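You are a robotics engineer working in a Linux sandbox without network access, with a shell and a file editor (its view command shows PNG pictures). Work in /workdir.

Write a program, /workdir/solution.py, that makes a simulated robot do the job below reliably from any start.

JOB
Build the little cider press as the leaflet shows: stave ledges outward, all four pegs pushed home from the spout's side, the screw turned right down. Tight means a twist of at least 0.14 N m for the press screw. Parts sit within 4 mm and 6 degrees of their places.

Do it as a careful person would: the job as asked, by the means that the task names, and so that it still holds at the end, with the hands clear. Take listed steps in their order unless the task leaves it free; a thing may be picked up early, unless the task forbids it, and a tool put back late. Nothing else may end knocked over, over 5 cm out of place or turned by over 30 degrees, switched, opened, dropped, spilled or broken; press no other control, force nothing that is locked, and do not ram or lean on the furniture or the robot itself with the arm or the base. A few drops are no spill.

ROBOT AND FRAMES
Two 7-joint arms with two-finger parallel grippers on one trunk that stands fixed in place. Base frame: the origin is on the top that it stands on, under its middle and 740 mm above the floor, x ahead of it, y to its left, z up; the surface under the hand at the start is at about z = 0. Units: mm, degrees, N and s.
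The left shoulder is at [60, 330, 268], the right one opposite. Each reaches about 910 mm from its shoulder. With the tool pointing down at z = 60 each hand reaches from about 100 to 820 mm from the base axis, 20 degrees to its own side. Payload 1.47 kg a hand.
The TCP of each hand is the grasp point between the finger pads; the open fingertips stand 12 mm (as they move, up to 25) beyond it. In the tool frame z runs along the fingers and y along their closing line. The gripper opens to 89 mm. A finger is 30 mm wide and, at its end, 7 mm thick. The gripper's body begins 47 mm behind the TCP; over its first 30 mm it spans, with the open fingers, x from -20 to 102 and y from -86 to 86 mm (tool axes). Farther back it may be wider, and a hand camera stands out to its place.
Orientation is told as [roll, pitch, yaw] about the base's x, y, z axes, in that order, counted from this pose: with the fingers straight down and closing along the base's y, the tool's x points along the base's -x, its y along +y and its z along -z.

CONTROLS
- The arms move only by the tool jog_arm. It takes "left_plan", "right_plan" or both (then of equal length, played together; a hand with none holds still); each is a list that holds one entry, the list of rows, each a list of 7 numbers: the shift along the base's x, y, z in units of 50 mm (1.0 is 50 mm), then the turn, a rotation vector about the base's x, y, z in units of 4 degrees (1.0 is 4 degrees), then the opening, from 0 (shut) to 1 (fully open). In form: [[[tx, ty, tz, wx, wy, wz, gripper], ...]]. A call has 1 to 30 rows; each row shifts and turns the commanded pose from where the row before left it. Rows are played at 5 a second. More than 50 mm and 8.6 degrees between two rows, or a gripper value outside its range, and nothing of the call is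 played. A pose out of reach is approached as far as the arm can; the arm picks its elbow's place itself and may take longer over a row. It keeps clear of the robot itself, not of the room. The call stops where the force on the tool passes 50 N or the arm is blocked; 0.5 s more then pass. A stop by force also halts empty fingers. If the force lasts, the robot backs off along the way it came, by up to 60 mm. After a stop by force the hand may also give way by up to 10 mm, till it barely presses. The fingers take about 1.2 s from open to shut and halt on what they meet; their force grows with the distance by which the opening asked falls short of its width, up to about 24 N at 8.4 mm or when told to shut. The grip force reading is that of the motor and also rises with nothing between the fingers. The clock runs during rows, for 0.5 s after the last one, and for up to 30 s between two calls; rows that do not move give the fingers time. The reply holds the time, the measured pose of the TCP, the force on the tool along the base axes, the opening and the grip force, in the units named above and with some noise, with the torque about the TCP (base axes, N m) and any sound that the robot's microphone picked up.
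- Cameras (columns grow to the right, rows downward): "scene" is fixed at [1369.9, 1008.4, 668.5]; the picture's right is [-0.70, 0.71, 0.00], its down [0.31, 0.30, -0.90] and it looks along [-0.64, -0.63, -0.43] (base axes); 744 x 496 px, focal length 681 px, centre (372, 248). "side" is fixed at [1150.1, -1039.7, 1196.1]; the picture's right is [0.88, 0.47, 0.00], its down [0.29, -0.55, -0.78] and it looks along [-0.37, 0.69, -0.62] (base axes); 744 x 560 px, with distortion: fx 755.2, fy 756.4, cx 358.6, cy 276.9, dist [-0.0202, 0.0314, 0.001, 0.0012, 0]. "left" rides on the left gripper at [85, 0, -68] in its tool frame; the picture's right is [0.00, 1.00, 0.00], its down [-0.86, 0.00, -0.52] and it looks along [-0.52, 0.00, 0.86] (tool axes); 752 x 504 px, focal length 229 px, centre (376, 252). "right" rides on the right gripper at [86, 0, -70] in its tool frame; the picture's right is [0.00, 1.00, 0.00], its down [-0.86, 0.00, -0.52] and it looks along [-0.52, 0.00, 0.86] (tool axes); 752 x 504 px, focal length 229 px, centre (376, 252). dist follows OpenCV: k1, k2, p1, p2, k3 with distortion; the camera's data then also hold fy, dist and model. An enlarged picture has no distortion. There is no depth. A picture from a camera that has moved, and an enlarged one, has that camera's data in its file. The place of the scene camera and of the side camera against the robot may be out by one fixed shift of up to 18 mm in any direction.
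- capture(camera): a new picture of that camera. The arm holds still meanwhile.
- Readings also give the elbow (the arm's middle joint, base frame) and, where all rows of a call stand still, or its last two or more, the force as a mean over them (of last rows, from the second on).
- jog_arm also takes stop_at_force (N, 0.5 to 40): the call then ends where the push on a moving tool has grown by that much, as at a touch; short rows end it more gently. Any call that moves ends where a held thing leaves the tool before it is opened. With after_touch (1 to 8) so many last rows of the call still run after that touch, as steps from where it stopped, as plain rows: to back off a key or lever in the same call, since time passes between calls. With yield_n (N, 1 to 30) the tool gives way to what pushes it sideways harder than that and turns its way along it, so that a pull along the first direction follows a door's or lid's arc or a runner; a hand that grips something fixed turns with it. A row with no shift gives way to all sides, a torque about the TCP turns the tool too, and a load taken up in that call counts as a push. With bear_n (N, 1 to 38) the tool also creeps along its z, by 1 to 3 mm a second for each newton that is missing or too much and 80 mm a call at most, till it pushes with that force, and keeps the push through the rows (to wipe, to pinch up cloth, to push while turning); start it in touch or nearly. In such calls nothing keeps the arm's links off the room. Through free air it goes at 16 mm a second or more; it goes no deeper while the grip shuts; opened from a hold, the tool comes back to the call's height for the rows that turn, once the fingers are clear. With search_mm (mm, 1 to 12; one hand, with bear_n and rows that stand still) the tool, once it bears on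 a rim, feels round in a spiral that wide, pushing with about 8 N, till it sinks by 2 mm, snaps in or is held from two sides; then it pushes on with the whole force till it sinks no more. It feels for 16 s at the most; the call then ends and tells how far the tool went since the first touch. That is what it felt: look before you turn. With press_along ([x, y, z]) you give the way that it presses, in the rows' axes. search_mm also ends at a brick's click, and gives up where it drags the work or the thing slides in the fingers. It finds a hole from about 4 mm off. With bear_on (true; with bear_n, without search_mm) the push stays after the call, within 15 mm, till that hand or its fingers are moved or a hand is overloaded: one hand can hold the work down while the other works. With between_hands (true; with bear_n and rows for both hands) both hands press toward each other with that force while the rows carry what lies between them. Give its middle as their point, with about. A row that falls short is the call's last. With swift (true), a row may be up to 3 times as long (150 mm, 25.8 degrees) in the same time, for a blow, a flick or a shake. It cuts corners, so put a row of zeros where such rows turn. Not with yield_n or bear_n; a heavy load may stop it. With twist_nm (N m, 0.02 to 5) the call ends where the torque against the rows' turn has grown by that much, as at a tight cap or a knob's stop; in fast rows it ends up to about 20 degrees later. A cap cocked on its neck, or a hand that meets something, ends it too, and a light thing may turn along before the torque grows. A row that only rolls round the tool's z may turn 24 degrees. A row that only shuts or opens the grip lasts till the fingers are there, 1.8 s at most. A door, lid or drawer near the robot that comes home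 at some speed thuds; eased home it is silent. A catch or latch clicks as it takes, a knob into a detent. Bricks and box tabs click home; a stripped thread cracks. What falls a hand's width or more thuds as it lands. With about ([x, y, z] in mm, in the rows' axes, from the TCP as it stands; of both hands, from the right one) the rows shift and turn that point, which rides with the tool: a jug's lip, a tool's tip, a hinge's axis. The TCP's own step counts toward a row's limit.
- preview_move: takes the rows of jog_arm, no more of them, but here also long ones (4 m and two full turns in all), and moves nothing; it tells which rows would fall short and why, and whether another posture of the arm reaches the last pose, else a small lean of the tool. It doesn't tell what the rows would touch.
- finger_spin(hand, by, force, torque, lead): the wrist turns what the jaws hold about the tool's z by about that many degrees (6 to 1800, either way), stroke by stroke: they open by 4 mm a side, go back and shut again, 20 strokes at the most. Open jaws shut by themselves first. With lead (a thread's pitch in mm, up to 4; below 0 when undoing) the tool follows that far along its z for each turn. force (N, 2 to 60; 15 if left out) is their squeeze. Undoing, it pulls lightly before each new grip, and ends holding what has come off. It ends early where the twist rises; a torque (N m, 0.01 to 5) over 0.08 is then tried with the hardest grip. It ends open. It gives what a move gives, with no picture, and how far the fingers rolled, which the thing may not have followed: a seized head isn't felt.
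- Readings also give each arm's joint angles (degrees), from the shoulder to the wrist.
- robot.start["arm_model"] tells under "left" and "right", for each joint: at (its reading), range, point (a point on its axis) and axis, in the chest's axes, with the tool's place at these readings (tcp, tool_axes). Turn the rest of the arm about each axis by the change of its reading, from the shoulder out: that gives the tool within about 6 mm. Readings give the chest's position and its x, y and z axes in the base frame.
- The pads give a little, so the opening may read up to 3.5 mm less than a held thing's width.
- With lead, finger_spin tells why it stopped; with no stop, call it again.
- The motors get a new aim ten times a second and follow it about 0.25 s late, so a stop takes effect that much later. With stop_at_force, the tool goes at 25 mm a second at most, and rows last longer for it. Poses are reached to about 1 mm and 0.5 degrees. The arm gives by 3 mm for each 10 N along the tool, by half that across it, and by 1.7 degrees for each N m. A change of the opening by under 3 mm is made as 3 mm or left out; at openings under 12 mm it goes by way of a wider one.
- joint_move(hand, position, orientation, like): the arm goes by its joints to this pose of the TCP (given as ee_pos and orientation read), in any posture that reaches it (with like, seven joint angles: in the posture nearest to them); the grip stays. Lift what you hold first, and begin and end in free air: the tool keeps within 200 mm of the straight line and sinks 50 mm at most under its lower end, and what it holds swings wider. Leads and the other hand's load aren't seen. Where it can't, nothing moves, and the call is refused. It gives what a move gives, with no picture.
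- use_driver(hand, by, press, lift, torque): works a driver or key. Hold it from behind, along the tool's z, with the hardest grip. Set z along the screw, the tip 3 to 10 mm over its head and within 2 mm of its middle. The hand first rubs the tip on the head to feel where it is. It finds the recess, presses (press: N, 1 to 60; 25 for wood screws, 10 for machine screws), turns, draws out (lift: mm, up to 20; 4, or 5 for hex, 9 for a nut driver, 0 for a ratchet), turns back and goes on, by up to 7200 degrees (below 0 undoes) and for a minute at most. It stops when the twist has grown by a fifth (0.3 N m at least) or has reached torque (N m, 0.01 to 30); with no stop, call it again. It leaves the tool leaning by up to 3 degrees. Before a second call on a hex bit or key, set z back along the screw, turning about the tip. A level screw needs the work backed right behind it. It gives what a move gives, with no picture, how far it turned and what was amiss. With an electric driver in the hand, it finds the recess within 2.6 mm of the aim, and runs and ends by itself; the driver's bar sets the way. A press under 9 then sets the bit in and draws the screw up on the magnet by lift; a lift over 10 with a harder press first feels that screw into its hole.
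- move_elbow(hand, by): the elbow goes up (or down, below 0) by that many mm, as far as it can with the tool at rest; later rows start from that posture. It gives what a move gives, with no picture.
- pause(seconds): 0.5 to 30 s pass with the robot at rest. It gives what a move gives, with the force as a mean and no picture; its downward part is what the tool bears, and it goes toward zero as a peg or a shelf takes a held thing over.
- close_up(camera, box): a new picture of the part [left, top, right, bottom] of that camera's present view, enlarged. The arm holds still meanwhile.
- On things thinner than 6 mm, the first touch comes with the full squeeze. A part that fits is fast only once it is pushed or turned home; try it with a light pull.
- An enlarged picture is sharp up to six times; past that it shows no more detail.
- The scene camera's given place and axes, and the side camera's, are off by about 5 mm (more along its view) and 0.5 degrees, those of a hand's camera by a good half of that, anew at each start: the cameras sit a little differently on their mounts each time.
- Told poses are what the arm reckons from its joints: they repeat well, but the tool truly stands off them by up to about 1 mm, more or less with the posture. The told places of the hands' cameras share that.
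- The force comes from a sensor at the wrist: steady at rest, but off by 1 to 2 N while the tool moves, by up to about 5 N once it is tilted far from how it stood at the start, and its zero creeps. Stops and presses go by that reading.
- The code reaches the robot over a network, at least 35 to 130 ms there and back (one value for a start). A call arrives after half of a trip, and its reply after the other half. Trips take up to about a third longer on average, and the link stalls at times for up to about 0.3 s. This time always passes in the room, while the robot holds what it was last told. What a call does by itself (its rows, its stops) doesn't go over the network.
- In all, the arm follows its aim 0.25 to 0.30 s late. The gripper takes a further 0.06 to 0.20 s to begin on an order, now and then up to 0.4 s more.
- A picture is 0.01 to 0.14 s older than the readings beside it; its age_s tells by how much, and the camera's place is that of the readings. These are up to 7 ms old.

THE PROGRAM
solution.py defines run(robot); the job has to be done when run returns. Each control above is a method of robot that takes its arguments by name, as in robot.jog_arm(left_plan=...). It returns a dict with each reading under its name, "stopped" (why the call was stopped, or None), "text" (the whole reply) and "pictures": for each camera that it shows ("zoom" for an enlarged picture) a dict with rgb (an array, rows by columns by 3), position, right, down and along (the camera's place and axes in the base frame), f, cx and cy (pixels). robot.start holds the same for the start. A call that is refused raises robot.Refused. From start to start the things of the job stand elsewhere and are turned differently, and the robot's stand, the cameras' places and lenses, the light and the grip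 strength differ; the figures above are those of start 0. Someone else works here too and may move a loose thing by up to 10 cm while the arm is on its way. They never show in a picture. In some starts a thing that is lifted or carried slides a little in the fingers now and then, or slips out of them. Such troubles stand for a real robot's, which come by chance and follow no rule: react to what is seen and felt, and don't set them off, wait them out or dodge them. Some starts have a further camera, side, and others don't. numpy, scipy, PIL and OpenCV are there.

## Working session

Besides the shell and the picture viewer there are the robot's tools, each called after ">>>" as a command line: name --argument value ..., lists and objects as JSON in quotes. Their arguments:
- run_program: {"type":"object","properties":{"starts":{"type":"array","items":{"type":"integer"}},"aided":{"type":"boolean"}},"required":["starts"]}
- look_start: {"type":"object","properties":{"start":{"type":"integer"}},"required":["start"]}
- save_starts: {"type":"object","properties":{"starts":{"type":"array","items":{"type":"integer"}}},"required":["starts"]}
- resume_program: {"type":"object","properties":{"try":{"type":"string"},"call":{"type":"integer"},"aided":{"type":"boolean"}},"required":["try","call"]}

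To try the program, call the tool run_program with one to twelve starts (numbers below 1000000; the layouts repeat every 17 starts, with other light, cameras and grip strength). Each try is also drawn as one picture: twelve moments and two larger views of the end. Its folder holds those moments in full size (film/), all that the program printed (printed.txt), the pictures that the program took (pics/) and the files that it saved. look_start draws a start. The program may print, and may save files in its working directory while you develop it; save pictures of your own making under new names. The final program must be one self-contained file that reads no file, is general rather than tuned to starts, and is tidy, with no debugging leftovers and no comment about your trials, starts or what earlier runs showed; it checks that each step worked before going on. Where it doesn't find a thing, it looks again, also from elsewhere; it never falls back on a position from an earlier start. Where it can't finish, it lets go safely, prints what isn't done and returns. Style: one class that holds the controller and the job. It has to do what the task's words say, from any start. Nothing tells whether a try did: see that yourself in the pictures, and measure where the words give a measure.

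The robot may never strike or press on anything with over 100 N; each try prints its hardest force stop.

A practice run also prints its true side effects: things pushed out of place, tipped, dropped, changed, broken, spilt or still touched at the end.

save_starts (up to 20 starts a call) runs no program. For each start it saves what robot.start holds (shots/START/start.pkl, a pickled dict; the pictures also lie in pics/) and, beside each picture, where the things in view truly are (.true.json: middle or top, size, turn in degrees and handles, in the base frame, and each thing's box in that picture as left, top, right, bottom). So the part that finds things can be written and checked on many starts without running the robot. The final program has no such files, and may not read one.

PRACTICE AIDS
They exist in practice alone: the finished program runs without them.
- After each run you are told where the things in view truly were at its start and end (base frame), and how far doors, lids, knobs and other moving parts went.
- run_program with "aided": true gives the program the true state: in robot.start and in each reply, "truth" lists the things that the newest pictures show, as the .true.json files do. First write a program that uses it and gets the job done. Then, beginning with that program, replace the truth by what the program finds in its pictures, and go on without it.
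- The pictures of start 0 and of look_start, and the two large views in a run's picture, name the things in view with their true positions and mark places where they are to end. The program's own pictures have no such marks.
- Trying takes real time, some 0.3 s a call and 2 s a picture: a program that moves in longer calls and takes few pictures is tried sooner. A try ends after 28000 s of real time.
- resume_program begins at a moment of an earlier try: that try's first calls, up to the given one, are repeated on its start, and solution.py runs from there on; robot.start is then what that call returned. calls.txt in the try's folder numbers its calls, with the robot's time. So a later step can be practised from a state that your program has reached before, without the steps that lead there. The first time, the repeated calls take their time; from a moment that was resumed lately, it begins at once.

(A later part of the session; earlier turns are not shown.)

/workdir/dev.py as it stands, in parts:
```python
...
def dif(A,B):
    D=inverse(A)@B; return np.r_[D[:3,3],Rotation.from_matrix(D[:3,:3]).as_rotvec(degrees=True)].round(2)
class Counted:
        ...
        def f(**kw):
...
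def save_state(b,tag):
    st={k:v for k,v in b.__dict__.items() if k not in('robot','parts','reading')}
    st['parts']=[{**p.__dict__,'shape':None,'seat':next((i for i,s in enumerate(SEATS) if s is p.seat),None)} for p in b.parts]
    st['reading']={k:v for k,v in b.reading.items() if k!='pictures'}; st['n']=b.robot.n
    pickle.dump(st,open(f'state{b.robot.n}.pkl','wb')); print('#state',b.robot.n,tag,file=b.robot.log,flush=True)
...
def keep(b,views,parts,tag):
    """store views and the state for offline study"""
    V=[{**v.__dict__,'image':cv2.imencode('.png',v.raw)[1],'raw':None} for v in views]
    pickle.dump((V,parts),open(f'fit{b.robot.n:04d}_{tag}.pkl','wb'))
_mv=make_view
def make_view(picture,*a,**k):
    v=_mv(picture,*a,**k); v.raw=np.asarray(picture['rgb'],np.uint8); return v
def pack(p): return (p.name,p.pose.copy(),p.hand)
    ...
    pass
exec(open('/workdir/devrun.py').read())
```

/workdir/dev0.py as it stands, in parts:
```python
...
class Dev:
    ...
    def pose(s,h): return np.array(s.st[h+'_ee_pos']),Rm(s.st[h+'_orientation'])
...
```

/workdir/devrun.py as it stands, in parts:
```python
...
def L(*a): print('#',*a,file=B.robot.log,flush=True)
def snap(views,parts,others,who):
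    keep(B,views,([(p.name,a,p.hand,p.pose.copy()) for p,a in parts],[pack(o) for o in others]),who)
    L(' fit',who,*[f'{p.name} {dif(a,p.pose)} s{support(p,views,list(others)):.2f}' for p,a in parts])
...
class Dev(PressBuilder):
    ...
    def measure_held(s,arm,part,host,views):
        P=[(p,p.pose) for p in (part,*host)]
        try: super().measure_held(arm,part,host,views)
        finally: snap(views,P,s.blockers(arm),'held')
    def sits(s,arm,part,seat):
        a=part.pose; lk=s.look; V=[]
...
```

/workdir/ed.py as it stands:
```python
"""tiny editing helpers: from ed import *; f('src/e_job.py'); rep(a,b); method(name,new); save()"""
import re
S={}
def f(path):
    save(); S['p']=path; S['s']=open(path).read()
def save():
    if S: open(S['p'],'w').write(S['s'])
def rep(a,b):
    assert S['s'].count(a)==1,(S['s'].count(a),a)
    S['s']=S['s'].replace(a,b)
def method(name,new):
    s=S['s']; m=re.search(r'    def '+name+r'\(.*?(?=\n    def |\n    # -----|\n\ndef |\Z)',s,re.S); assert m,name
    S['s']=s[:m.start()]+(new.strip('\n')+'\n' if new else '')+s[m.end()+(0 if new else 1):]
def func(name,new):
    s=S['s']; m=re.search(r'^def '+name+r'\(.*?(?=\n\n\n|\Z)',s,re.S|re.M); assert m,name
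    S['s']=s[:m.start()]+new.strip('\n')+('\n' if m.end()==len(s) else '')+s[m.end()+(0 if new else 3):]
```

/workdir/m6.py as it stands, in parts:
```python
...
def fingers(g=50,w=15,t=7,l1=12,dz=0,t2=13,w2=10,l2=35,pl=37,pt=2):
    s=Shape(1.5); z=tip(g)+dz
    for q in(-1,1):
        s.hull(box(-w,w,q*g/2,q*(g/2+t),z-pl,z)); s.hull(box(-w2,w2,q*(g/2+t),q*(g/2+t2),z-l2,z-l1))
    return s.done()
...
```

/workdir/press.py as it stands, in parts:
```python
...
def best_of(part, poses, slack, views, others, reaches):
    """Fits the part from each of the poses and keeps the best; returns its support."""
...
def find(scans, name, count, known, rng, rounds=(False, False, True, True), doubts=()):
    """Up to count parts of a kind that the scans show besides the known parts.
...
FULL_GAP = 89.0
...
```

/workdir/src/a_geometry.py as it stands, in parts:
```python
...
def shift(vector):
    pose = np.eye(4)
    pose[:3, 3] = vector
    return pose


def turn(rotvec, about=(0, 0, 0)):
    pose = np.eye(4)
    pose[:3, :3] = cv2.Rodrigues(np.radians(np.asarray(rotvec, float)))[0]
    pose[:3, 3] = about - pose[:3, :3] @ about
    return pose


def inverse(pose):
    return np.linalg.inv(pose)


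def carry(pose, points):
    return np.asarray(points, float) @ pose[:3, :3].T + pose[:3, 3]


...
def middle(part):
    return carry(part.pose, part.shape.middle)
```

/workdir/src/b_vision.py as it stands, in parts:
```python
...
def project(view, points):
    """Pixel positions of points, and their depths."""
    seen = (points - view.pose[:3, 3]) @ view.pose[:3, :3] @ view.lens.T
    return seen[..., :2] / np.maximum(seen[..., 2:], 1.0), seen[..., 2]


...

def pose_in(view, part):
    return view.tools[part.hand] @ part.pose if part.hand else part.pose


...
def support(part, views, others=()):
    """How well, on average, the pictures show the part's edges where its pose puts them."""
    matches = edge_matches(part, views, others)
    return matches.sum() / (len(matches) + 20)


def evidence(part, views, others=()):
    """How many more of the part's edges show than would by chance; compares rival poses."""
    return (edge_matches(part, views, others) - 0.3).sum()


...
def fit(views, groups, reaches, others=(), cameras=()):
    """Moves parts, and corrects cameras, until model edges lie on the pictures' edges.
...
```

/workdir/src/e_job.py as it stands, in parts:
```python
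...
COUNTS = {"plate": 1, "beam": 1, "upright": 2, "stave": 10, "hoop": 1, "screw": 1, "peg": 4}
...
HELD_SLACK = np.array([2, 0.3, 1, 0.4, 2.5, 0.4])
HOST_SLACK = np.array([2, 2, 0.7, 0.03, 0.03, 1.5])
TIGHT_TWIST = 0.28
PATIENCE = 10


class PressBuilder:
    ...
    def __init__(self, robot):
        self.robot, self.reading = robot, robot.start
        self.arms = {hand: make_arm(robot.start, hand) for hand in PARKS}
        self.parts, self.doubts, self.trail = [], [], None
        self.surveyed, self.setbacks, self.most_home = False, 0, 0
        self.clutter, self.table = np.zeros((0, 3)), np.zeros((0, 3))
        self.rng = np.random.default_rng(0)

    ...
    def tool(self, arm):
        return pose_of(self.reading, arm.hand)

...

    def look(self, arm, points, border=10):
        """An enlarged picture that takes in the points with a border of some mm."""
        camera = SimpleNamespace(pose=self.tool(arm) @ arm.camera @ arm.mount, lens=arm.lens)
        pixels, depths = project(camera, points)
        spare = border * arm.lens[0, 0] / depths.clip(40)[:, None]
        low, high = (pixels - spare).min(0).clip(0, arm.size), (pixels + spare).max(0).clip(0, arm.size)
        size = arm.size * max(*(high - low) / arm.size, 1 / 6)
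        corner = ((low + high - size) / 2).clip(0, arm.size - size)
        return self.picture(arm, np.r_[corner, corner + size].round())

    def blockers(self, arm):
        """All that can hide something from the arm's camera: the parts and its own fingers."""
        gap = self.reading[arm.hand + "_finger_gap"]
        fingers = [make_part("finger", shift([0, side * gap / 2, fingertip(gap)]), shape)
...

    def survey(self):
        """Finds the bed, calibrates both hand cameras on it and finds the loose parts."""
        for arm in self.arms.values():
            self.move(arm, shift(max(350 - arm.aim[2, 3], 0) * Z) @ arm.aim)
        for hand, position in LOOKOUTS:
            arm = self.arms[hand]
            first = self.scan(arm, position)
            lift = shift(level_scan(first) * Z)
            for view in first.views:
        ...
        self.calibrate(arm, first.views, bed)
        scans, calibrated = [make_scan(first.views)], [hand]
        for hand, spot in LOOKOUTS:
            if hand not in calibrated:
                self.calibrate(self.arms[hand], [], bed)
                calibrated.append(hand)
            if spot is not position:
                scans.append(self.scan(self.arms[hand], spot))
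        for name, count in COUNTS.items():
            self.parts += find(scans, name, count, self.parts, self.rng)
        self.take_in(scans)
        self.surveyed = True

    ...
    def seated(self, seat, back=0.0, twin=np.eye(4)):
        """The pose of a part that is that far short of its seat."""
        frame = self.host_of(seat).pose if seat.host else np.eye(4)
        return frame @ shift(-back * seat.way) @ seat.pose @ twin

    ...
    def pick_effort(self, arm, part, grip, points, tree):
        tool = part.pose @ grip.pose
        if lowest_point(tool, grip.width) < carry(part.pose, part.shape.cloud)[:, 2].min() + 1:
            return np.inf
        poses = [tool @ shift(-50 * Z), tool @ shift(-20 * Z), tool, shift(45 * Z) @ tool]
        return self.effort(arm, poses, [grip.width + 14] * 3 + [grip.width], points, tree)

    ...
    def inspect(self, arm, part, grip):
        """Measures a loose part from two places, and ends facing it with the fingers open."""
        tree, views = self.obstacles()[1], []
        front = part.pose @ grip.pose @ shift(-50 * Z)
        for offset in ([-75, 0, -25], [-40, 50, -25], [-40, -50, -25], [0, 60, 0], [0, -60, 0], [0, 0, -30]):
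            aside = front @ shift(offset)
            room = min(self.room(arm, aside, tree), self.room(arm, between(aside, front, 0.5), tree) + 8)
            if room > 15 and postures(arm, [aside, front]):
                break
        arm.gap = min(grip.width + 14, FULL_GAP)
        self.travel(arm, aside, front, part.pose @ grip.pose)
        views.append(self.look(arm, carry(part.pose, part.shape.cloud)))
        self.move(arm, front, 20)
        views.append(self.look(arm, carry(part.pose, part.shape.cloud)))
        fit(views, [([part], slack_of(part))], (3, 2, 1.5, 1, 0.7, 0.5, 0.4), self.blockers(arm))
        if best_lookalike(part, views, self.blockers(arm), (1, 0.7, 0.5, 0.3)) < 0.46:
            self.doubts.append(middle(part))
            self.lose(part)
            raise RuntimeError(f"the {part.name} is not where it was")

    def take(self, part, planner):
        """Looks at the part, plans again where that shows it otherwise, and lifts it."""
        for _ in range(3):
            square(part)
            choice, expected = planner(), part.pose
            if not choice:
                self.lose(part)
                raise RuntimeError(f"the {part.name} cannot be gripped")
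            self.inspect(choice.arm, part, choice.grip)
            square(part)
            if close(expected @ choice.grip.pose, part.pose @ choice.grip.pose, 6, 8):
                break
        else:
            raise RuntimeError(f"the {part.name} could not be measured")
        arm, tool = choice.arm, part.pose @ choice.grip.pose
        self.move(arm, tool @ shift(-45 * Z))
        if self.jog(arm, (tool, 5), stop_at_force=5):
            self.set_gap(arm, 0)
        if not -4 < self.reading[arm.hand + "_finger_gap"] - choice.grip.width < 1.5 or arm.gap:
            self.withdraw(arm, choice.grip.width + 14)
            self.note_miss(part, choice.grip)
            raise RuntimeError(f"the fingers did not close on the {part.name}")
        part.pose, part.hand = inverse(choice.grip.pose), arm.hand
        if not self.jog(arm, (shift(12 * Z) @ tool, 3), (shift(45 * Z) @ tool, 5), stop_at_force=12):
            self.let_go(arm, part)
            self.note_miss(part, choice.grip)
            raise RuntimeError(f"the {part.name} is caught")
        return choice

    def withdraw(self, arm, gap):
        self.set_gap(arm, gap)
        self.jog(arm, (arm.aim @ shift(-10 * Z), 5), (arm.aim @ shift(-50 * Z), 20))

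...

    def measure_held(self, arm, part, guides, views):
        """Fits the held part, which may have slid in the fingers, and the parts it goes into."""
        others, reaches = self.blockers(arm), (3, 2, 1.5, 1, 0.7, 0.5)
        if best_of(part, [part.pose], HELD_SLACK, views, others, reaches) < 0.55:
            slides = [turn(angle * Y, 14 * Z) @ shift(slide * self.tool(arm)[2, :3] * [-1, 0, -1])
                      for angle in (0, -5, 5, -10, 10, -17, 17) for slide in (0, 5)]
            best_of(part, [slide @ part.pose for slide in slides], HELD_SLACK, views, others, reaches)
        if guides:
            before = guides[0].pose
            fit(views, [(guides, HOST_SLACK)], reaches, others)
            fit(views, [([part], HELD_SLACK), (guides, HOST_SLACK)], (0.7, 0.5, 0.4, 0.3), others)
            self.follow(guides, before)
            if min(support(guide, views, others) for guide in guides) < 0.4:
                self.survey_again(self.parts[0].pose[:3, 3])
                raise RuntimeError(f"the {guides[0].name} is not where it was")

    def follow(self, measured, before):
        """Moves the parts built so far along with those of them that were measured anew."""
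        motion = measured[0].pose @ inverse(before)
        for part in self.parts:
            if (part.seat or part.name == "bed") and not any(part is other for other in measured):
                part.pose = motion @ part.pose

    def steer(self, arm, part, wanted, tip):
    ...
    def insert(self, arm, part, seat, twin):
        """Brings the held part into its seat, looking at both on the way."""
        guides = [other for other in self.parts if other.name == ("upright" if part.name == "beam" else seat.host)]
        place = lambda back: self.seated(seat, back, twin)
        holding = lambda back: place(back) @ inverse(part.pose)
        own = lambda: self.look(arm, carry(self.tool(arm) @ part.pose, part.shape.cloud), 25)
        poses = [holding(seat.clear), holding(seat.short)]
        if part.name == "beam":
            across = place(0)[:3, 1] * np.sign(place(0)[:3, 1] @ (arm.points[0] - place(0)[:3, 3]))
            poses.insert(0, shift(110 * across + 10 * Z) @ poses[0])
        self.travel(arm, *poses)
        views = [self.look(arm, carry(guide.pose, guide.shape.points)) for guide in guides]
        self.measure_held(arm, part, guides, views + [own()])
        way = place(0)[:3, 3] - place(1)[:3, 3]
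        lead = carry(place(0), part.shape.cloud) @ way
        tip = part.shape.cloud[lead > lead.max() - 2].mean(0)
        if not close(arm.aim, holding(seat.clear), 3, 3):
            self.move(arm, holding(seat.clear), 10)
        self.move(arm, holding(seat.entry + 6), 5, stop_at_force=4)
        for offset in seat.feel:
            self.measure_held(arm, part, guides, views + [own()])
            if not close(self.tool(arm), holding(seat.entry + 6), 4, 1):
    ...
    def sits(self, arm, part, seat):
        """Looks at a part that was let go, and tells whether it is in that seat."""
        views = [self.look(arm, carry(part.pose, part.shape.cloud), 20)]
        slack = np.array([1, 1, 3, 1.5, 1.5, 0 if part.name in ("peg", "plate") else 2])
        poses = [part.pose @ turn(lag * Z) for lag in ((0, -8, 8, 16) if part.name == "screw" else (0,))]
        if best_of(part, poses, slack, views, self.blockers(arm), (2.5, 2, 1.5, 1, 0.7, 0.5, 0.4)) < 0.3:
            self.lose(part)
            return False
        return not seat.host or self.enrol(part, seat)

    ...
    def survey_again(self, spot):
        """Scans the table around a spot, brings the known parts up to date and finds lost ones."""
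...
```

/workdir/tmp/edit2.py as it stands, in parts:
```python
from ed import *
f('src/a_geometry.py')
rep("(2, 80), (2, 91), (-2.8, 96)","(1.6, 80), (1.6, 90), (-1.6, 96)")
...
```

```bash
cd /workdir && cat > tmp/e2.py <<'EOF'
from ed import *
f('src/b_vision.py') if 'def make_view' in open('src/b_vision.py').read() else f('src/a_geometry.py')
rep('''def pose_in(view, part):''','''def framing(camera, size, points, border):
    """The box in a camera's picture of that size that takes in the points, with a border in mm."""
    pixels, depths = project(camera, points)
    spare = border * camera.lens[0, 0] / depths.clip(40)[:, None]
    low, high = (pixels - spare).min(0).clip(0, size), (pixels + spare).max(0).clip(0, size)
    extent = size * max(*(high - low) / size, 1 / 6)
    corner = ((low + high - extent) / 2).clip(0, size - extent)
    return np.r_[corner, corner + extent].round()


def pose_in(view, part):''')
f('src/e_job.py')
rep('''        self.parts, self.doubts, self.trail = [], [], None
''','''        self.scene = make_view(robot.start["pictures"]["scene"], "scene")
        self.parts, self.doubts, self.trail = [], [], None
''')
method('picture','''
    def zoom(self, camera, frame, mount):
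        """An enlarged picture of that part of a camera's view."""
        reply = self.robot.close_up(camera=camera, box=[int(v) for v in frame])
        return make_view(reply["pictures"]["zoom"], camera, mount=mount)

    def picture(self, arm, frame):
        view = self.zoom(arm.hand, frame, arm.mount)
        view.tools = {arm.hand: view.told @ inverse(arm.camera)}
        return view
''')
method('look','''
    def look(self, arm, points, border=10):
        """The hand camera's picture of the points."""
        camera = SimpleNamespace(pose=self.tool(arm) @ arm.camera @ arm.mount, lens=arm.lens)
        return self.picture(arm, framing(camera, arm.size, points, border))

    def look_from_afar(self, points, border):
        """The scene camera's picture of the points."""
        frame = framing(self.scene, np.array(self.scene.image.shape[1::-1]), points, border)
        view = self.zoom("scene", frame, inverse(self.scene.told) @ self.scene.pose)
        view.tools = {hand: self.tool(arm) for hand, arm in self.arms.items()}
        return view
''')
rep('''    def survey(self):''','''    def calibrate_scene(self, bed):
        """Finds where the scene camera truly stands, from its picture of the bed."""
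        view, trials = self.look_from_afar(carry(bed.pose, bed.shape.points), 40), []
        for across, down in itertools.product(range(-35, 36, 7), repeat=2):
            view.pose = view.told @ shift([across, down, 0])
            fit([view], [([bed], np.zeros(6))], (4, 3, 2, 1.5, 1, 0.7, 0.5, 0.4),
                cameras=[([view], [10, 10, 12, 0.4, 0.4, 0.5])])
            trials.append((evidence(bed, [view]), view.pose))
        self.scene.pose = max(trials, key=lambda trial: trial[0])[1]

    def survey(self):''')
rep('''        for name, count in COUNTS.items():
            self.parts += find(scans''','''        self.calibrate_scene(bed)
        for name, count in COUNTS.items():
            self.parts += find(scans''')
method('measure_held','''
    def measure_held(self, arm, part, guides, views):
        """Measures the parts that the held part goes into, and then how it has slid in the fingers."""
        others, points = self.blockers(arm), carry(self.tool(arm) @ part.pose, part.shape.cloud)
        fresh = [self.look(arm, points, 25)]
        if guides:
            before = guides[0].pose
            fit(views + fresh, [(guides, HOST_SLACK)], (3, 2, 1.5, 1, 0.7, 0.5, 0.4, 0.3), others)
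            self.follow(guides, before)
            if min(support(guide, views + fresh, others) for guide in guides) < 0.4:
                self.survey_again(self.parts[0].pose[:3, 3])
                raise RuntimeError(f"the {guides[0].name} is not where it was")
            afar = self.look_from_afar(np.r_[points, [middle(guide) for guide in guides]], 30)
            fit([afar], [(guides, np.zeros(6))], (3, 2, 1.5, 1, 0.7, 0.5), others, [([afar], SCENE_SLACK)])
            if min(support(guide, [afar], others) for guide in guides) > 0.3:
                fresh.append(afar)
        sinking, start = self.tool(arm)[2, :3] * [-1, 0, -1], part.pose
        for angles in ([0], [0, -5, 5, -10, 10, -16, 16, -23, 23]):
            poses = [shift(slide * sinking) @ turn(angle * Y, 14 * Z) @ start
                     for angle in angles for slide in (0, 4, 8, 12)]
            if best_of(part, poses, HELD_SLACK, fresh, others, (3, 2, 1.5, 1, 0.7, 0.5, 0.4, 0.3)) > 0.58:
                break
''')
rep('''        own = lambda: self.look(arm, carry(self.tool(arm) @ part.pose, part.shape.cloud), 25)
''','')
rep('''        self.measure_held(arm, part, guides, views + [own()])
        way =''','''        self.measure_held(arm, part, guides, views)
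        way =''')
rep('''            self.measure_held(arm, part, guides, views + [own()])
''','''            self.measure_held(arm, part, guides, views)
''')
rep('''HOST_SLACK = np.array([2, 2, 0.7, 0.03, 0.03, 1.5])
''','''HOST_SLACK = np.array([2, 2, 0.7, 0.03, 0.03, 1.5])
SCENE_SLACK = np.array([2, 2, 0.3, 0.01, 0.01, 0.01])
SPARE_GAP = 8
''')
rep('''[grip.width + 14] * 3''','''[grip.width + SPARE_GAP] * 3''')
rep('''arm.gap = min(grip.width + 14, FULL_GAP)''','''arm.gap = min(grip.width + SPARE_GAP, FULL_GAP)''')
rep('''self.withdraw(arm, choice.grip.width + 14)''','''self.withdraw(arm, choice.grip.width + SPARE_GAP)''')
rep('''        poses = [part.pose @ turn(lag * Z) for lag in ((0, -8, 8, 16) if part.name == "screw" else (0,))]
''','''        poses = [part.pose @ turn(lag * Z) for lag in ((0, -8, 8, 16) if part.name == "screw" else (0,))]
        poses.append(shift(carry(self.seated(seat, seat.short), 0 * Z) - part.pose[:3, 3]) @ part.pose)
''')
f('devrun.py')
rep('''        P=[(p,p.pose) for p in (part,*host)]
        try: super().measure_held(arm,part,host,views)
        finally: snap(views,P,s.blockers(arm),'held')
''','''        P=[(p,p.pose) for p in (part,*host)]; V=[]; zm=s.zoom
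        s.zoom=lambda *x:(V.append(zm(*x)),V[-1])[1]
        try: super().measure_held(arm,part,host,views)
        finally:
            del s.zoom; O=s.blockers(arm); keep(s,views+V[:2],([(p.name,a,p.hand,p.pose.copy()) for p,a in P],[pack(o) for o in O]),'held')
            L(' fit held',*[f"{p.name} {dif(a,p.pose)} s{'/'.join(f'{support(p,[v],O):.2f}' for v in V[:2])}" for p,a in P[:2]],'cam',*[dif(s.scene.pose,v.pose)[:2] for v in V[:2] if v.camera=='scene'])
    def calibrate_scene(s,bed):
        V=[]; zm=s.zoom; s.zoom=lambda *x:(V.append(zm(*x)),V[-1])[1]
        try: super().calibrate_scene(bed)
        finally: del s.zoom
        V[0].pose=s.scene.pose; snap(V,[(bed,bed.pose)],[],'scene'); L(' scene',dif(s.scene.told,s.scene.pose))
''')
f('dev.py')
rep("if k not in('robot','parts','reading')}","if k not in('robot','parts','reading')}; st['scene']=SimpleNamespace(**{**vars(b.scene),'raw':None,'image':np.zeros((*b.scene.image.shape[:2],0))})")
save()
EOF
./p tmp/e2.py && ./p build.py dev.py && ./p -c "import press"
```

```text
(no output)
```

>>> run_program --starts '[3,4,6,8,9,11,12,13,15,16]'

```text
start 3: the program ran to its end; ended at 1250 s after 730 calls; force stops 0; side effects: none; picture: runs/027_start3/film.png
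truly, at the start (base frame, mm): press bed middle [493.0, 204.0, 36.0], turned 173.0 degrees; basket stave middle [626.0, -187.0, 58.0], turned 7.0 degrees; basket stave middle [620.0, -137.0, 58.0], turned 7.0 degrees; basket stave middle [614.0, -87.0, 58.0], turned 7.0 degrees; basket stave middle [608.0, -38.0, 58.0], turned 7.0 degrees; basket stave middle [602.0, 12.0, 58.0], turned 7.0 degrees; basket stave middle [555.0, -195.0, 58.0], turned 7.0 degrees; basket stave middle [548.0, -146.0, 58.0], turned 7.0 degrees; basket stave middle [542.0, -96.0, 58.0], turned 7.0 degrees; basket stave middle [536.0, -47.0, 58.0], turned 7.0 degrees; basket stave middle [530.0, 3.0, 58.0], turned 7.0 degrees; iron hoop middle [442.0, -164.0, 18.0], turned 97.0 degrees; pressing plate middle [474.0, 428.0, 62.0], turned 77.0 degrees; oak upright middle [387.0, 408.0, 112.0], turned 93.0 degrees; oak upright middle [285.0, 444.0, 101.0], turned -134.0 degrees; dark peg middle [631.0, 382.0, 15.0], turned -24.0 degrees
truly, at the end (base frame, mm): press bed middle [493.0, 204.0, 36.0], turned 173.0 degrees; basket stave middle [440.0, 199.0, 102.0], turned 172.0 degrees; basket stave middle [469.0, 146.0, 102.0], turned -115.0 degrees; basket stave middle [502.0, 142.0, 102.0], turned -79.0 degrees; basket stave middle [537.0, 218.0, 102.0], turned 29.0 degrees; basket stave middle [543.0, 186.0, 102.0], turned -7.0 degrees; basket stave middle [446.0, 168.0, 102.0], turned -152.0 degrees; basket stave middle [530.0, 158.0, 102.0], turned -44.0 degrees; basket stave middle [482.0, 244.0, 102.0], turned 101.0 degrees; basket stave middle [513.0, 240.0, 102.0], turned 65.0 degrees; basket stave middle [454.0, 228.0, 102.0], turned 137.0 degrees; iron hoop middle [492.0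, 193.0, 142.0], turned -7.0 degrees; pressing plate middle [492.0, 193.0, 120.0], turned 114.0 degrees; oak upright middle [609.0, 178.0, 123.0], turned -7.0 degrees; oak upright middle [374.0, 208.0, 123.0], turned 173.0 degrees; dark peg middle [610.0, 186.0, 210.0], turned -6.0 degrees
81 survey 292 {}
The press is built.
placed 20 real 1150

start 4: the program ran to its end; ended at 715 s after 418 calls; force stops 0; side effects: none; picture: runs/027_start4/film.png
truly, at the start (base frame, mm): press bed middle [463.0, 197.0, 36.0], turned 85.0 degrees; basket stave middle [615.0, -243.0, 58.0], turned -4.0 degrees; basket stave middle [619.0, -193.0, 58.0], turned -4.0 degrees; basket stave middle [623.0, -143.0, 58.0], turned -4.0 degrees; basket stave middle [627.0, -93.0, 58.0], turned -4.0 degrees; basket stave middle [631.0, -43.0, 58.0], turned -4.0 degrees; basket stave middle [543.0, -237.0, 58.0], turned -4.0 degrees; basket stave middle [547.0, -187.0, 58.0], turned -4.0 degrees; basket stave middle [551.0, -138.0, 58.0], turned -4.0 degrees; basket stave middle [555.0, -88.0, 58.0], turned -4.0 degrees; basket stave middle [559.0, -38.0, 58.0], turned -4.0 degrees; iron hoop middle [426.0, -205.0, 18.0], turned 67.0 degrees; pressing plate middle [469.0, 455.0, 62.0], turned 81.0 degrees; oak upright middle [313.0, 339.0, 101.0], turned 95.0 degrees; oak upright middle [454.0, 524.0, 44.0], turned -53.0 degrees; dark peg middle [678.0, 414.0, 6.0], turned 168.0 degrees
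truly, at the end (base frame, mm): press bed middle [463.0, 197.0, 36.0], turned 85.0 degrees; basket stave middle [404.0, 218.0, 102.0], turned 157.0 degrees; basket stave middle [417.0, 159.0, 102.0], turned -131.0 degrees; basket stave middle [401.0, 186.0, 102.0], turned -167.0 degrees; basket stave middle [499.0, 177.0, 102.0], turned -23.0 degrees; basket stave middle [485.0, 237.0, 102.0], turned 49.0 degrees; basket stave middle [478.0, 153.0, 102.0], turned -59.0 degrees; basket stave middle [447.0, 146.0, 102.0], turned -95.0 degrees; basket stave middle [502.0, 209.0, 102.0], turned 13.0 degrees; basket stave middle [456.0, 250.0, 102.0], turned 85.0 degrees; basket stave middle [425.0, 243.0, 102.0], turned 121.0 degrees; iron hoop middle [451.0, 199.0, 142.0], turned -95.0 degrees; pressing plate middle [451.0, 198.0, 120.0], turned 130.0 degrees; oak upright middle [313.0, 339.0, 101.0], turned 95.0 degrees; oak upright middle [453.0, 527.0, 45.0], turned -54.0 degrees; dark peg middle [678.0, 414.0, 6.0], turned 168.0 degrees
83 survey 299 {}
358 aside upright
358 Setback: the upright cannot be gripped.
393 survey_again [454. 525.  45.] new [('upright', ([377.1, 464.9, 68.5], [-53.8, 13.1, -103.6]), np.float64(0.72))] missing {} 13
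404 Setback: it found no way there; nothing moved.
405 Setback: it found no way there; nothing moved.
406 Setback: it found no way there; nothing moved.
407 Setback: it found no way there; nothing moved.
408 Setback: it found no way there; nothing moved.
409 Setback: it found no way there; nothing moved.
410 Setback: it found no way there; nothing moved.
411 Setback: it found no way there; nothing moved.
412 Setback: it found no way there; nothing moved.
413 Setback: it found no way there; nothing moved.
413 aside upright
Setback: there is no room for the upright.
Not done: uprights, lower pegs, crossbeam, upper pegs, screw.
placed 12 real 830

start 6: the program ran to its end; ended at 690 s after 409 calls; force stops 0; side effects: none; picture: runs/027_start6/film.png
truly, at the start (base frame, mm): press bed middle [475.0, 188.0, 36.0], turned 90.0 degrees; basket stave middle [615.0, -228.0, 58.0], turned 5.0 degrees; basket stave middle [611.0, -178.0, 58.0], turned 5.0 degrees; basket stave middle [607.0, -128.0, 58.0], turned 5.0 degrees; basket stave middle [603.0, -78.0, 58.0], turned 5.0 degrees; basket stave middle [599.0, -28.0, 58.0], turned 5.0 degrees; basket stave middle [543.0, -234.0, 58.0], turned 5.0 degrees; basket stave middle [539.0, -184.0, 58.0], turned 5.0 degrees; basket stave middle [535.0, -134.0, 58.0], turned 5.0 degrees; basket stave middle [531.0, -84.0, 58.0], turned 5.0 degrees; basket stave middle [527.0, -34.0, 58.0], turned 5.0 degrees; iron hoop middle [432.0, -197.0, 18.0], turned 95.0 degrees; pressing plate middle [482.0, 456.0, 62.0], turned 88.0 degrees; oak upright middle [415.0, 367.0, 24.0], turned -77.0 degrees; oak upright middle [289.0, 389.0, 101.0], turned 138.0 degrees; dark peg middle [579.0, 393.0, 22.0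], turned 88.0 degrees
truly, at the end (base frame, mm): press bed middle [475.0, 188.0, 36.0], turned 90.0 degrees; basket stave middle [414.0, 203.0, 102.0], turned 162.0 degrees; basket stave middle [433.0, 145.0, 102.0], turned -126.0 degrees; basket stave middle [414.0, 172.0, 102.0], turned -162.0 degrees; basket stave middle [513.0, 172.0, 102.0], turned -18.0 degrees; basket stave middle [494.0, 229.0, 102.0], turned 54.0 degrees; basket stave middle [494.0, 146.0, 102.0], turned -54.0 degrees; basket stave middle [464.0, 136.0, 102.0], turned -90.0 degrees; basket stave middle [433.0, 230.0, 102.0], turned 126.0 degrees; basket stave middle [513.0, 204.0, 102.0], turned 18.0 degrees; basket stave middle [463.0, 239.0, 102.0], turned 90.0 degrees; iron hoop middle [463.0, 188.0, 142.0], turned -89.0 degrees; pressing plate middle [463.0, 187.0, 120.0], turned 150.0 degrees; oak upright middle [415.0, 367.0, 24.0], turned -77.0 degrees; oak upright middle [464.0, 70.0, 123.0], turned 90.0 degrees; dark peg middle [579.0, 393.0, 22.0], turned 88.0 degrees
81 survey 301 {}
406 Setback: no free way for the left arm.
406 Setback: no free way for the left arm.
406 Setback: no free way for the left arm.
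406 Setback: no free way for the left arm.
406 Setback: no free way for the left arm.
406 Setback: no free way for the left arm.
406 Setback: no free way for the left arm.
406 Setback: no free way for the left arm.
406 Setback: no free way for the left arm.
406 Setback: no free way for the left arm.
Not done: uprights, lower pegs, crossbeam, upper pegs, screw.
placed 13 real 799

start 8: the program ran to its end; ended at 1119 s after 603 calls; force stops 0; side effects: none; picture: runs/027_start8/film.png
truly, at the start (base frame, mm): press bed middle [487.0, 198.0, 36.0], turned 89.0 degrees; basket stave middle [611.0, -234.0, 58.0], turned -1.0 degrees; basket stave middle [612.0, -184.0, 58.0], turned -1.0 degrees; basket stave middle [613.0, -134.0, 58.0], turned -1.0 degrees; basket stave middle [614.0, -84.0, 58.0], turned -1.0 degrees; basket stave middle [614.0, -34.0, 58.0], turned -1.0 degrees; basket stave middle [539.0, -233.0, 58.0], turned -1.0 degrees; basket stave middle [540.0, -183.0, 58.0], turned -1.0 degrees; basket stave middle [541.0, -133.0, 58.0], turned -1.0 degrees; basket stave middle [542.0, -83.0, 58.0], turned -1.0 degrees; basket stave middle [542.0, -33.0, 58.0], turned -1.0 degrees; iron hoop middle [432.0, -187.0, 18.0], turned 89.0 degrees; pressing plate middle [485.0, 455.0, 62.0], turned 90.0 degrees; oak upright middle [328.0, 560.0, 101.0], turned 134.0 degrees; oak upright middle [439.0, 563.0, 25.0], turned -113.0 degrees; dark peg middle [584.0, 395.0, 22.0], turned 90.0 degrees
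truly, at the end (base frame, mm): press bed middle [487.0, 198.0, 36.0], turned 89.0 degrees; basket stave middle [426.0, 215.0, 102.0], turned 161.0 degrees; basket stave middle [444.0, 157.0, 102.0], turned -127.0 degrees; basket stave middle [475.0, 146.0, 102.0], turned -91.0 degrees; basket stave middle [525.0, 213.0, 102.0], turned 17.0 degrees; basket stave middle [525.0, 181.0, 102.0], turned -19.0 degrees; basket stave middle [426.0, 183.0, 102.0], turned -163.0 degrees; basket stave middle [505.0, 156.0, 102.0], turned -55.0 degrees; basket stave middle [476.0, 250.0, 102.0], turned 89.0 degrees; basket stave middle [507.0, 240.0, 102.0], turned 52.0 degrees; basket stave middle [445.0, 240.0, 102.0], turned 125.0 degrees; iron hoop middle [476.0, 197.0, 142.0], turned 89.0 degrees; pressing plate middle [475.0, 197.0, 120.0], turned -3.0 degrees; oak upright middle [473.0, 80.0, 123.0], turned -90.0 degrees; oak upright middle [439.0, 563.0, 25.0], turned -113.0 degrees; dark peg middle [584.0, 395.0, 22.0], turned 90.0 degrees
81 survey 303 {}
438 Setback: the upright could not be measured.
456 Setback: the upright could not be measured.
474 Setback: the upright could not be measured.
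492 Setback: the upright could not be measured.
510 Setback: the upright could not be measured.
528 Setback: the upright could not be measured.
546 Setback: the upright could not be measured.
564 Setback: the upright could not be measured.
582 Setback: the upright could not be measured.
600 Setback: the upright could not be measured.
Not done: uprights, lower pegs, crossbeam, upper pegs, screw.
placed 13 real 987

start 9: the program ran to its end; ended at 1244 s after 816 calls; force stops 0; side effects: none; picture: runs/027_start9/film.png
truly, at the start (base frame, mm): press bed middle [498.0, 198.0, 36.0], turned 90.0 degrees; basket stave middle [618.0, -243.0, 58.0], turned 5.0 degrees; basket stave middle [614.0, -193.0, 58.0], turned 5.0 degrees; basket stave middle [609.0, -144.0, 58.0], turned 5.0 degrees; basket stave middle [605.0, -94.0, 58.0], turned 5.0 degrees; basket stave middle [601.0, -44.0, 58.0], turned 5.0 degrees; basket stave middle [546.0, -249.0, 58.0], turned 5.0 degrees; basket stave middle [542.0, -200.0, 58.0], turned 5.0 degrees; basket stave middle [538.0, -150.0, 58.0], turned 5.0 degrees; basket stave middle [533.0, -100.0, 58.0], turned 5.0 degrees; basket stave middle [529.0, -50.0, 58.0], turned 5.0 degrees; iron hoop middle [435.0, -214.0, 18.0], turned 95.0 degrees; pressing plate middle [499.0, 463.0, 62.0], turned 90.0 degrees; oak upright middle [342.0, 384.0, 21.0], turned -153.0 degrees; oak upright middle [303.0, 525.0, 101.0], turned 101.0 degrees; dark peg middle [629.0, 380.0, 15.0], turned -143.0 degrees
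truly, at the end (base frame, mm): press bed middle [498.0, 198.0, 36.0], turned 90.0 degrees; basket stave middle [437.0, 182.0, 102.0], turned -162.0 degrees; basket stave middle [487.0, 146.0, 102.0], turned -90.0 degrees; basket stave middle [457.0, 240.0, 102.0], turned 126.0 degrees; basket stave middle [517.0, 155.0, 102.0], turned -54.0 degrees; basket stave middle [487.0, 249.0, 102.0], turned 90.0 degrees; basket stave middle [438.0, 214.0, 102.0], turned 162.0 degrees; basket stave middle [456.0, 156.0, 102.0], turned -126.0 degrees; basket stave middle [536.0, 213.0, 102.0], turned 18.0 degrees; basket stave middle [536.0, 181.0, 102.0], turned -18.0 degrees; basket stave middle [517.0, 240.0, 102.0], turned 53.0 degrees; iron hoop middle [487.0, 197.0, 142.0], turned -90.0 degrees; pressing plate middle [488.0, 198.0, 120.0], turned 98.0 degrees; oak upright middle [342.0, 384.0, 21.0], turned -153.0 degrees; oak upright middle [487.0, 80.0, 123.0], turned -90.0 degrees; dark peg middle [629.0, 380.0, 15.0], turned -143.0 degrees
82 survey 311 {}
203 Setback: the stave did not go into its place.
203 aside stave
267 Setback: the stave did not go into its place.
446 Setback: the stave did not go into its place.
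446 aside stave
473 Setback: the left arm was held up on its way.
473 aside stave
651 Setback: the upright could not be measured.
669 Setback: the upright could not be measured.
687 Setback: the upright could not be measured.
705 Setback: the upright could not be measured.
723 Setback: the upright could not be measured.
741 Setback: the upright could not be measured.
759 Setback: the upright could not be measured.
777 Setback: the upright could not be measured.
795 Setback: the upright could not be measured.
813 Setback: the upright could not be measured.
Not done: uprights, lower pegs, crossbeam, upper pegs, screw.
placed 13 real 1102

start 11: the program ran to its end; ended at 1424 s after 861 calls; force stops 0; side effects: none; picture: runs/027_start11/film.png
truly, at the start (base frame, mm): press bed middle [502.0, 182.0, 36.0], turned 92.0 degrees; basket stave middle [597.0, -231.0, 58.0], turned -2.0 degrees; basket stave middle [598.0, -181.0, 58.0], turned -2.0 degrees; basket stave middle [600.0, -131.0, 58.0], turned -2.0 degrees; basket stave middle [601.0, -81.0, 58.0], turned -2.0 degrees; basket stave middle [603.0, -31.0, 58.0], turned -2.0 degrees; basket stave middle [525.0, -229.0, 58.0], turned -2.0 degrees; basket stave middle [526.0, -179.0, 58.0], turned -2.0 degrees; basket stave middle [528.0, -129.0, 58.0], turned -2.0 degrees; basket stave middle [529.0, -79.0, 58.0], turned -2.0 degrees; basket stave middle [531.0, -29.0, 58.0], turned -2.0 degrees; iron hoop middle [418.0, -181.0, 18.0], turned 88.0 degrees; pressing plate middle [453.0, 406.0, 62.0], turned -73.0 degrees; oak upright middle [304.0, 418.0, 101.0], turned -31.0 degrees; oak upright middle [238.0, 591.0, 18.0], turned -151.0 degrees; dark peg middle [584.0, 395.0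, 22.0], turned 90.0 degrees
truly, at the end (base frame, mm): press bed middle [502.0, 182.0, 36.0], turned 92.0 degrees; basket stave middle [441.0, 195.0, 102.0], turned 164.0 degrees; basket stave middle [462.0, 138.0, 102.0], turned -125.0 degrees; basket stave middle [493.0, 129.0, 102.0], turned -88.0 degrees; basket stave middle [540.0, 200.0, 102.0], turned 20.0 degrees; basket stave middle [541.0, 167.0, 102.0], turned -16.0 degrees; basket stave middle [442.0, 163.0, 102.0], turned -160.0 degrees; basket stave middle [523.0, 141.0, 102.0], turned -52.0 degrees; basket stave middle [489.0, 233.0, 102.0], turned 92.0 degrees; basket stave middle [459.0, 218.0, 116.0], turned 134.0 degrees; basket stave middle [520.0, 225.0, 102.0], turned 56.0 degrees; iron hoop middle [492.0, 181.0, 142.0], turned 92.0 degrees; pressing plate middle [492.0, 180.0, 120.0], turned 164.0 degrees; oak upright middle [487.0, 299.0, 123.0], turned -88.0 degrees; oak upright middle [495.0, 63.0, 123.0], turned -88.0 degrees; dark peg middle [494.0, 299.0, 210.0], turned 92.0 degrees
81 survey 303 {}
336 Setback: the stave did not go into its place.
336 aside stave
403 Setback: the fingers did not close on the hoop.
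565 Setback: the peg is not where it was.
576 survey_again [657. 509.  13.] new [('peg', ([670.4, 497.8, 7.4], [3.1, 69.4, -102.9]), np.float64(0.7))] missing {} 8
The press is built.
placed 20 real 1287

start 12: the program ran to its end; ended at 1404 s after 815 calls; force stops 0; side effects: none; picture: runs/027_start12/film.png
truly, at the start (base frame, mm): press bed middle [470.0, 194.0, 36.0], turned 90.0 degrees; basket stave middle [602.0, -247.0, 58.0], turned -3.0 degrees; basket stave middle [605.0, -197.0, 58.0], turned -3.0 degrees; basket stave middle [608.0, -147.0, 58.0], turned -3.0 degrees; basket stave middle [611.0, -97.0, 58.0], turned -3.0 degrees; basket stave middle [614.0, -48.0, 58.0], turned -3.0 degrees; basket stave middle [530.0, -243.0, 58.0], turned -3.0 degrees; basket stave middle [533.0, -193.0, 58.0], turned -3.0 degrees; basket stave middle [536.0, -143.0, 58.0], turned -3.0 degrees; basket stave middle [539.0, -93.0, 58.0], turned -3.0 degrees; basket stave middle [542.0, -43.0, 58.0], turned -3.0 degrees; iron hoop middle [425.0, -192.0, 18.0], turned 87.0 degrees; pressing plate middle [491.0, 485.0, 62.0], turned 88.0 degrees; oak upright middle [489.0, 539.0, 37.0], turned 120.0 degrees; oak upright middle [330.0, 462.0, 101.0], turned 39.0 degrees; dark peg middle [678.0, 447.0, 11.0], turned -88.0 degrees
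truly, at the end (base frame, mm): press bed middle [470.0, 194.0, 36.0], turned 90.0 degrees; basket stave middle [409.0, 210.0, 102.0], turned 162.0 degrees; basket stave middle [428.0, 152.0, 102.0], turned -126.0 degrees; basket stave middle [409.0, 177.0, 102.0], turned -162.0 degrees; basket stave middle [508.0, 178.0, 102.0], turned -18.0 degrees; basket stave middle [489.0, 236.0, 102.0], turned 54.0 degrees; basket stave middle [490.0, 152.0, 102.0], turned -54.0 degrees; basket stave middle [459.0, 142.0, 102.0], turned -90.0 degrees; basket stave middle [428.0, 236.0, 102.0], turned 126.0 degrees; basket stave middle [508.0, 210.0, 102.0], turned 18.0 degrees; basket stave middle [458.0, 245.0, 102.0], turned 90.0 degrees; iron hoop middle [459.0, 194.0, 142.0], turned 90.0 degrees; pressing plate middle [459.0, 193.0, 120.0], turned 62.0 degrees; oak upright middle [458.0, 312.0, 123.0], turned -90.0 degrees; oak upright middle [459.0, 76.0, 123.0], turned -90.0 degrees; dark peg middle [468.0, 75.0, 210.0], turned 91.0 degrees
82 survey 313 {}
327 Setback: the fingers did not close on the stave.
355 Setback: the hoop is not where it was.
369 survey_again [ 426. -193.   17.] new [('hoop', ([436.8, -201.7, 3.2], [-88.7, 0.6, 1.6]), np.float64(0.44)), ('screw', ([432.0, -68.3, 113.0], [91.7, 1.3, 0.4]), np.float64(0.55))] missing {} 26
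378 Setback: the fingers did not close on the hoop.
402 aside upright
402 Setback: the upright cannot be gripped.
439 survey_again [489. 538.  38.] new [('upright', ([573.7, 590.6, 22.0], [20.2, -78.6, 4.7]), np.float64(0.67))] missing {} 22
578 Setback: the beam is caught.
583 Setback: the beam is not where it was.
594 survey_again [505. 624.  54.] new [('beam', ([503.5, 623.6, 10.7], [178.5, -0.1, -0.3]), np.float64(0.79))] missing {} 10
The press is built.
placed 20 real 1289

start 13: the program ran to its end; ended at 189 s after 108 calls; force stops 0; side effects: none; picture: runs/027_start13/film.png
truly, at the start (base frame, mm): press bed middle [487.0, 182.0, 36.0], turned 94.0 degrees; basket stave middle [602.0, -223.0, 58.0], turned 1.0 degrees; basket stave middle [601.0, -173.0, 58.0], turned 1.0 degrees; basket stave middle [600.0, -123.0, 58.0], turned 1.0 degrees; basket stave middle [599.0, -73.0, 58.0], turned 1.0 degrees; basket stave middle [598.0, -23.0, 58.0], turned 1.0 degrees; basket stave middle [530.0, -224.0, 58.0], turned 1.0 degrees; basket stave middle [529.0, -174.0, 58.0], turned 1.0 degrees; basket stave middle [528.0, -124.0, 58.0], turned 1.0 degrees; basket stave middle [527.0, -74.0, 58.0], turned 1.0 degrees; basket stave middle [526.0, -24.0, 58.0], turned 1.0 degrees; iron hoop middle [421.0, -181.0, 18.0], turned 91.0 degrees; pressing plate middle [485.0, 455.0, 62.0], turned 90.0 degrees; oak upright middle [416.0, 313.0, 59.0], turned -176.0 degrees; oak upright middle [325.0, 349.0, 101.0], turned 128.0 degrees; dark peg middle [583.0, 395.0, 22.0], turned 90.0 degrees
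truly, at the end (base frame, mm): press bed middle [487.0, 182.0, 36.0], turned 94.0 degrees; basket stave middle [602.0, -223.0, 58.0], turned 1.0 degrees; basket stave middle [601.0, -173.0, 58.0], turned 1.0 degrees; basket stave middle [600.0, -123.0, 58.0], turned 1.0 degrees; basket stave middle [599.0, -73.0, 58.0], turned 1.0 degrees; basket stave middle [598.0, -23.0, 58.0], turned 1.0 degrees; basket stave middle [530.0, -224.0, 58.0], turned 1.0 degrees; basket stave middle [529.0, -174.0, 58.0], turned 1.0 degrees; basket stave middle [528.0, -124.0, 58.0], turned 1.0 degrees; basket stave middle [527.0, -74.0, 58.0], turned 1.0 degrees; basket stave middle [526.0, -24.0, 58.0], turned 1.0 degrees; iron hoop middle [421.0, -181.0, 18.0], turned 91.0 degrees; pressing plate middle [485.0, 456.0, 62.0], turned 90.0 degrees; oak upright middle [416.0, 314.0, 59.0], turned -176.0 degrees; oak upright middle [325.0, 349.0, 101.0], turned 128.0 degrees; dark peg middle [583.0, 395.0, 22.0], turned 90.0 degrees
82 survey 305 {}
82 aside upright
93 Setback: it found no way there; nothing moved.
93 aside upright
94 Setback: it found no way there; nothing moved.
94 aside upright
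95 Setback: it found no way there; nothing moved.
95 aside upright
96 Setback: it found no way there; nothing moved.
96 aside upright
97 Setback: it found no way there; nothing moved.
97 aside upright
98 Setback: it found no way there; nothing moved.
98 aside upright
99 Setback: it found no way there; nothing moved.
99 aside upright
100 Setback: it found no way there; nothing moved.
100 aside upright
101 Setback: it found no way there; nothing moved.
101 aside upright
102 Setback: it found no way there; nothing moved.
102 aside upright
Setback: it found no way there; nothing moved.
Not done: staves, hoop, pressing plate, uprights, lower pegs, crossbeam, upper pegs, screw.
placed 0 real 369

start 15: the program ran to its end; ended at 681 s after 419 calls; force stops 0; side effects: none; picture: runs/027_start15/film.png
truly, at the start (base frame, mm): press bed middle [486.0, 190.0, 36.0], turned 90.0 degrees; basket stave middle [601.0, -213.0, 58.0], turned 2.0 degrees; basket stave middle [599.0, -163.0, 58.0], turned 2.0 degrees; basket stave middle [598.0, -113.0, 58.0], turned 2.0 degrees; basket stave middle [597.0, -63.0, 58.0], turned 2.0 degrees; basket stave middle [595.0, -13.0, 58.0], turned 2.0 degrees; basket stave middle [529.0, -215.0, 58.0], turned 2.0 degrees; basket stave middle [527.0, -165.0, 58.0], turned 2.0 degrees; basket stave middle [526.0, -115.0, 58.0], turned 2.0 degrees; basket stave middle [525.0, -65.0, 58.0], turned 2.0 degrees; basket stave middle [523.0, -15.0, 58.0], turned 2.0 degrees; iron hoop middle [420.0, -173.0, 18.0], turned 92.0 degrees; pressing plate middle [474.0, 439.0, 62.0], turned -163.0 degrees; oak upright middle [260.0, 600.0, 16.0], turned 58.0 degrees; oak upright middle [328.0, 367.0, 21.0], turned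 -124.0 degrees; dark peg middle [634.0, 396.0, 17.0], turned -81.0 degrees
truly, at the end (base frame, mm): press bed middle [486.0, 190.0, 36.0], turned 90.0 degrees; basket stave middle [424.0, 204.0, 103.0], turned 162.0 degrees; basket stave middle [444.0, 148.0, 102.0], turned -126.0 degrees; basket stave middle [425.0, 174.0, 102.0], turned -162.0 degrees; basket stave middle [524.0, 206.0, 102.0], turned 18.0 degrees; basket stave middle [523.0, 174.0, 102.0], turned -18.0 degrees; basket stave middle [505.0, 148.0, 102.0], turned -54.0 degrees; basket stave middle [474.0, 138.0, 102.0], turned -90.0 degrees; basket stave middle [474.0, 242.0, 102.0], turned 90.0 degrees; basket stave middle [504.0, 232.0, 102.0], turned 54.0 degrees; basket stave middle [433.0, 231.0, 109.0], turned 125.0 degrees; iron hoop middle [420.0, -173.0, 18.0], turned 92.0 degrees; pressing plate middle [474.0, 439.0, 62.0], turned -163.0 degrees; oak upright middle [260.0, 600.0, 16.0], turned 58.0 degrees; oak upright middle [328.0, 367.0, 21.0], turned -124.0 degrees; dark peg middle [634.0, 396.0, 17.0], turned -81.0 degrees
81 survey 290 {}
314 Setback: the stave does not sit in its place.
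319 Setback: the stave is not where it was.
330 survey_again [442. 231. 109.] new [('stave', ([296.8, 128.7, 0.4], [-125.3, 86.8, 144.0]), np.float64(0.49))] missing {} 14
330 aside stave
337 Setback: the stave is not where it was.
351 survey_again [296. 176.  -3.] new [('stave', ([296.9, 131.4, -5.0], [0.0, 77.9, -89.8]), np.float64(0.46))] missing {} 16
351 aside stave
351 Setback: the stave cannot be gripped.
362 survey_again [297. 179.  -5.] new [('stave', ([296.8, 161.1, -6.0], [4.8, 78.5, -84.8]), np.float64(0.44))] missing {} 17
362 aside stave
362 Setback: the stave cannot be gripped.
373 survey_again [297. 209.  -5.] new [('stave', ([296.3, 138.8, -5.2], [-4.5, 81.1, -94.3]), np.float64(0.5))] missing {} 27
373 aside stave
373 Setback: the stave cannot be gripped.
384 survey_again [297. 187.  -6.] new [('stave', ([297.2, 343.9, -6.8], [-9.3, 79.5, 80.5]), np.float64(0.46))] missing {} 21
384 aside stave
384 Setback: the stave cannot be gripped.
395 survey_again [297. 296.  -5.] new [('stave', ([528.1, 371.4, -0.3], [6.3, 73.3, 96.1]), np.float64(0.48))] missing {} 18
395 aside stave
395 Setback: the stave cannot be gripped.
406 survey_again [528. 323.  -2.] new [('stave', ([417.7, 359.2, -2.1], [104.3, 83.4, 104.5]), np.float64(0.53))] missing {} 22
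406 aside stave
406 Setback: the stave cannot be gripped.
417 survey_again [466. 359.  -3.] new [('stave', ([516.5, 358.0, -3.4], [95.0, 84.0, -84.6]), np.float64(0.53))] missing {} 21
417 aside stave
417 Setback: the stave cannot be gripped.
Not done: staves, hoop, pressing plate, uprights, lower pegs, crossbeam, upper pegs, screw.
placed 9 real 923

start 16: the program ran to its end; ended at 1213 s after 697 calls; force stops 0; side effects: none; picture: runs/027_start16/film.png
truly, at the start (base frame, mm): press bed middle [493.0, 216.0, 36.0], turned 2.0 degrees; basket stave middle [615.0, -231.0, 58.0], turned 1.0 degrees; basket stave middle [614.0, -181.0, 58.0], turned 1.0 degrees; basket stave middle [614.0, -131.0, 58.0], turned 1.0 degrees; basket stave middle [613.0, -81.0, 58.0], turned 1.0 degrees; basket stave middle [613.0, -31.0, 58.0], turned 1.0 degrees; basket stave middle [543.0, -232.0, 58.0], turned 1.0 degrees; basket stave middle [542.0, -182.0, 58.0], turned 1.0 degrees; basket stave middle [542.0, -132.0, 58.0], turned 1.0 degrees; basket stave middle [541.0, -82.0, 58.0], turned 1.0 degrees; basket stave middle [541.0, -32.0, 58.0], turned 1.0 degrees; iron hoop middle [434.0, -188.0, 18.0], turned 91.0 degrees; pressing plate middle [447.0, 461.0, 62.0], turned 108.0 degrees; oak upright middle [429.0, 350.0, 101.0], turned 82.0 degrees; oak upright middle [321.0, 382.0, 101.0], turned -62.0 degrees; dark peg middle [648.0, 355.0, 6.0], turned -105.0 degrees
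truly, at the end (base frame, mm): press bed middle [493.0, 216.0, 36.0], turned 2.0 degrees; basket stave middle [452.0, 195.0, 102.0], turned -142.0 degrees; basket stave middle [479.0, 177.0, 102.0], turned -106.0 degrees; basket stave middle [545.0, 229.0, 102.0], turned 2.0 degrees; basket stave middle [511.0, 178.0, 102.0], turned -69.0 degrees; basket stave middle [536.0, 199.0, 102.0], turned -34.0 degrees; basket stave middle [441.0, 225.0, 102.0], turned -178.0 degrees; basket stave middle [449.0, 256.0, 102.0], turned 147.0 degrees; basket stave middle [507.0, 277.0, 102.0], turned 74.0 degrees; basket stave middle [534.0, 259.0, 102.0], turned 39.0 degrees; basket stave middle [475.0, 275.0, 102.0], turned 111.0 degrees; iron hoop middle [494.0, 227.0, 142.0], turned 2.0 degrees; pressing plate middle [493.0, 227.0, 120.0], turned -101.0 degrees; oak upright middle [611.0, 232.0, 123.0], turned -178.0 degrees; oak upright middle [375.0, 222.0, 123.0], turned -178.0 degrees; dark peg middle [612.0, 224.0, 210.0], turned -178.0 degrees
81 survey 298 {}
The press is built.
placed 20 real 1129
```

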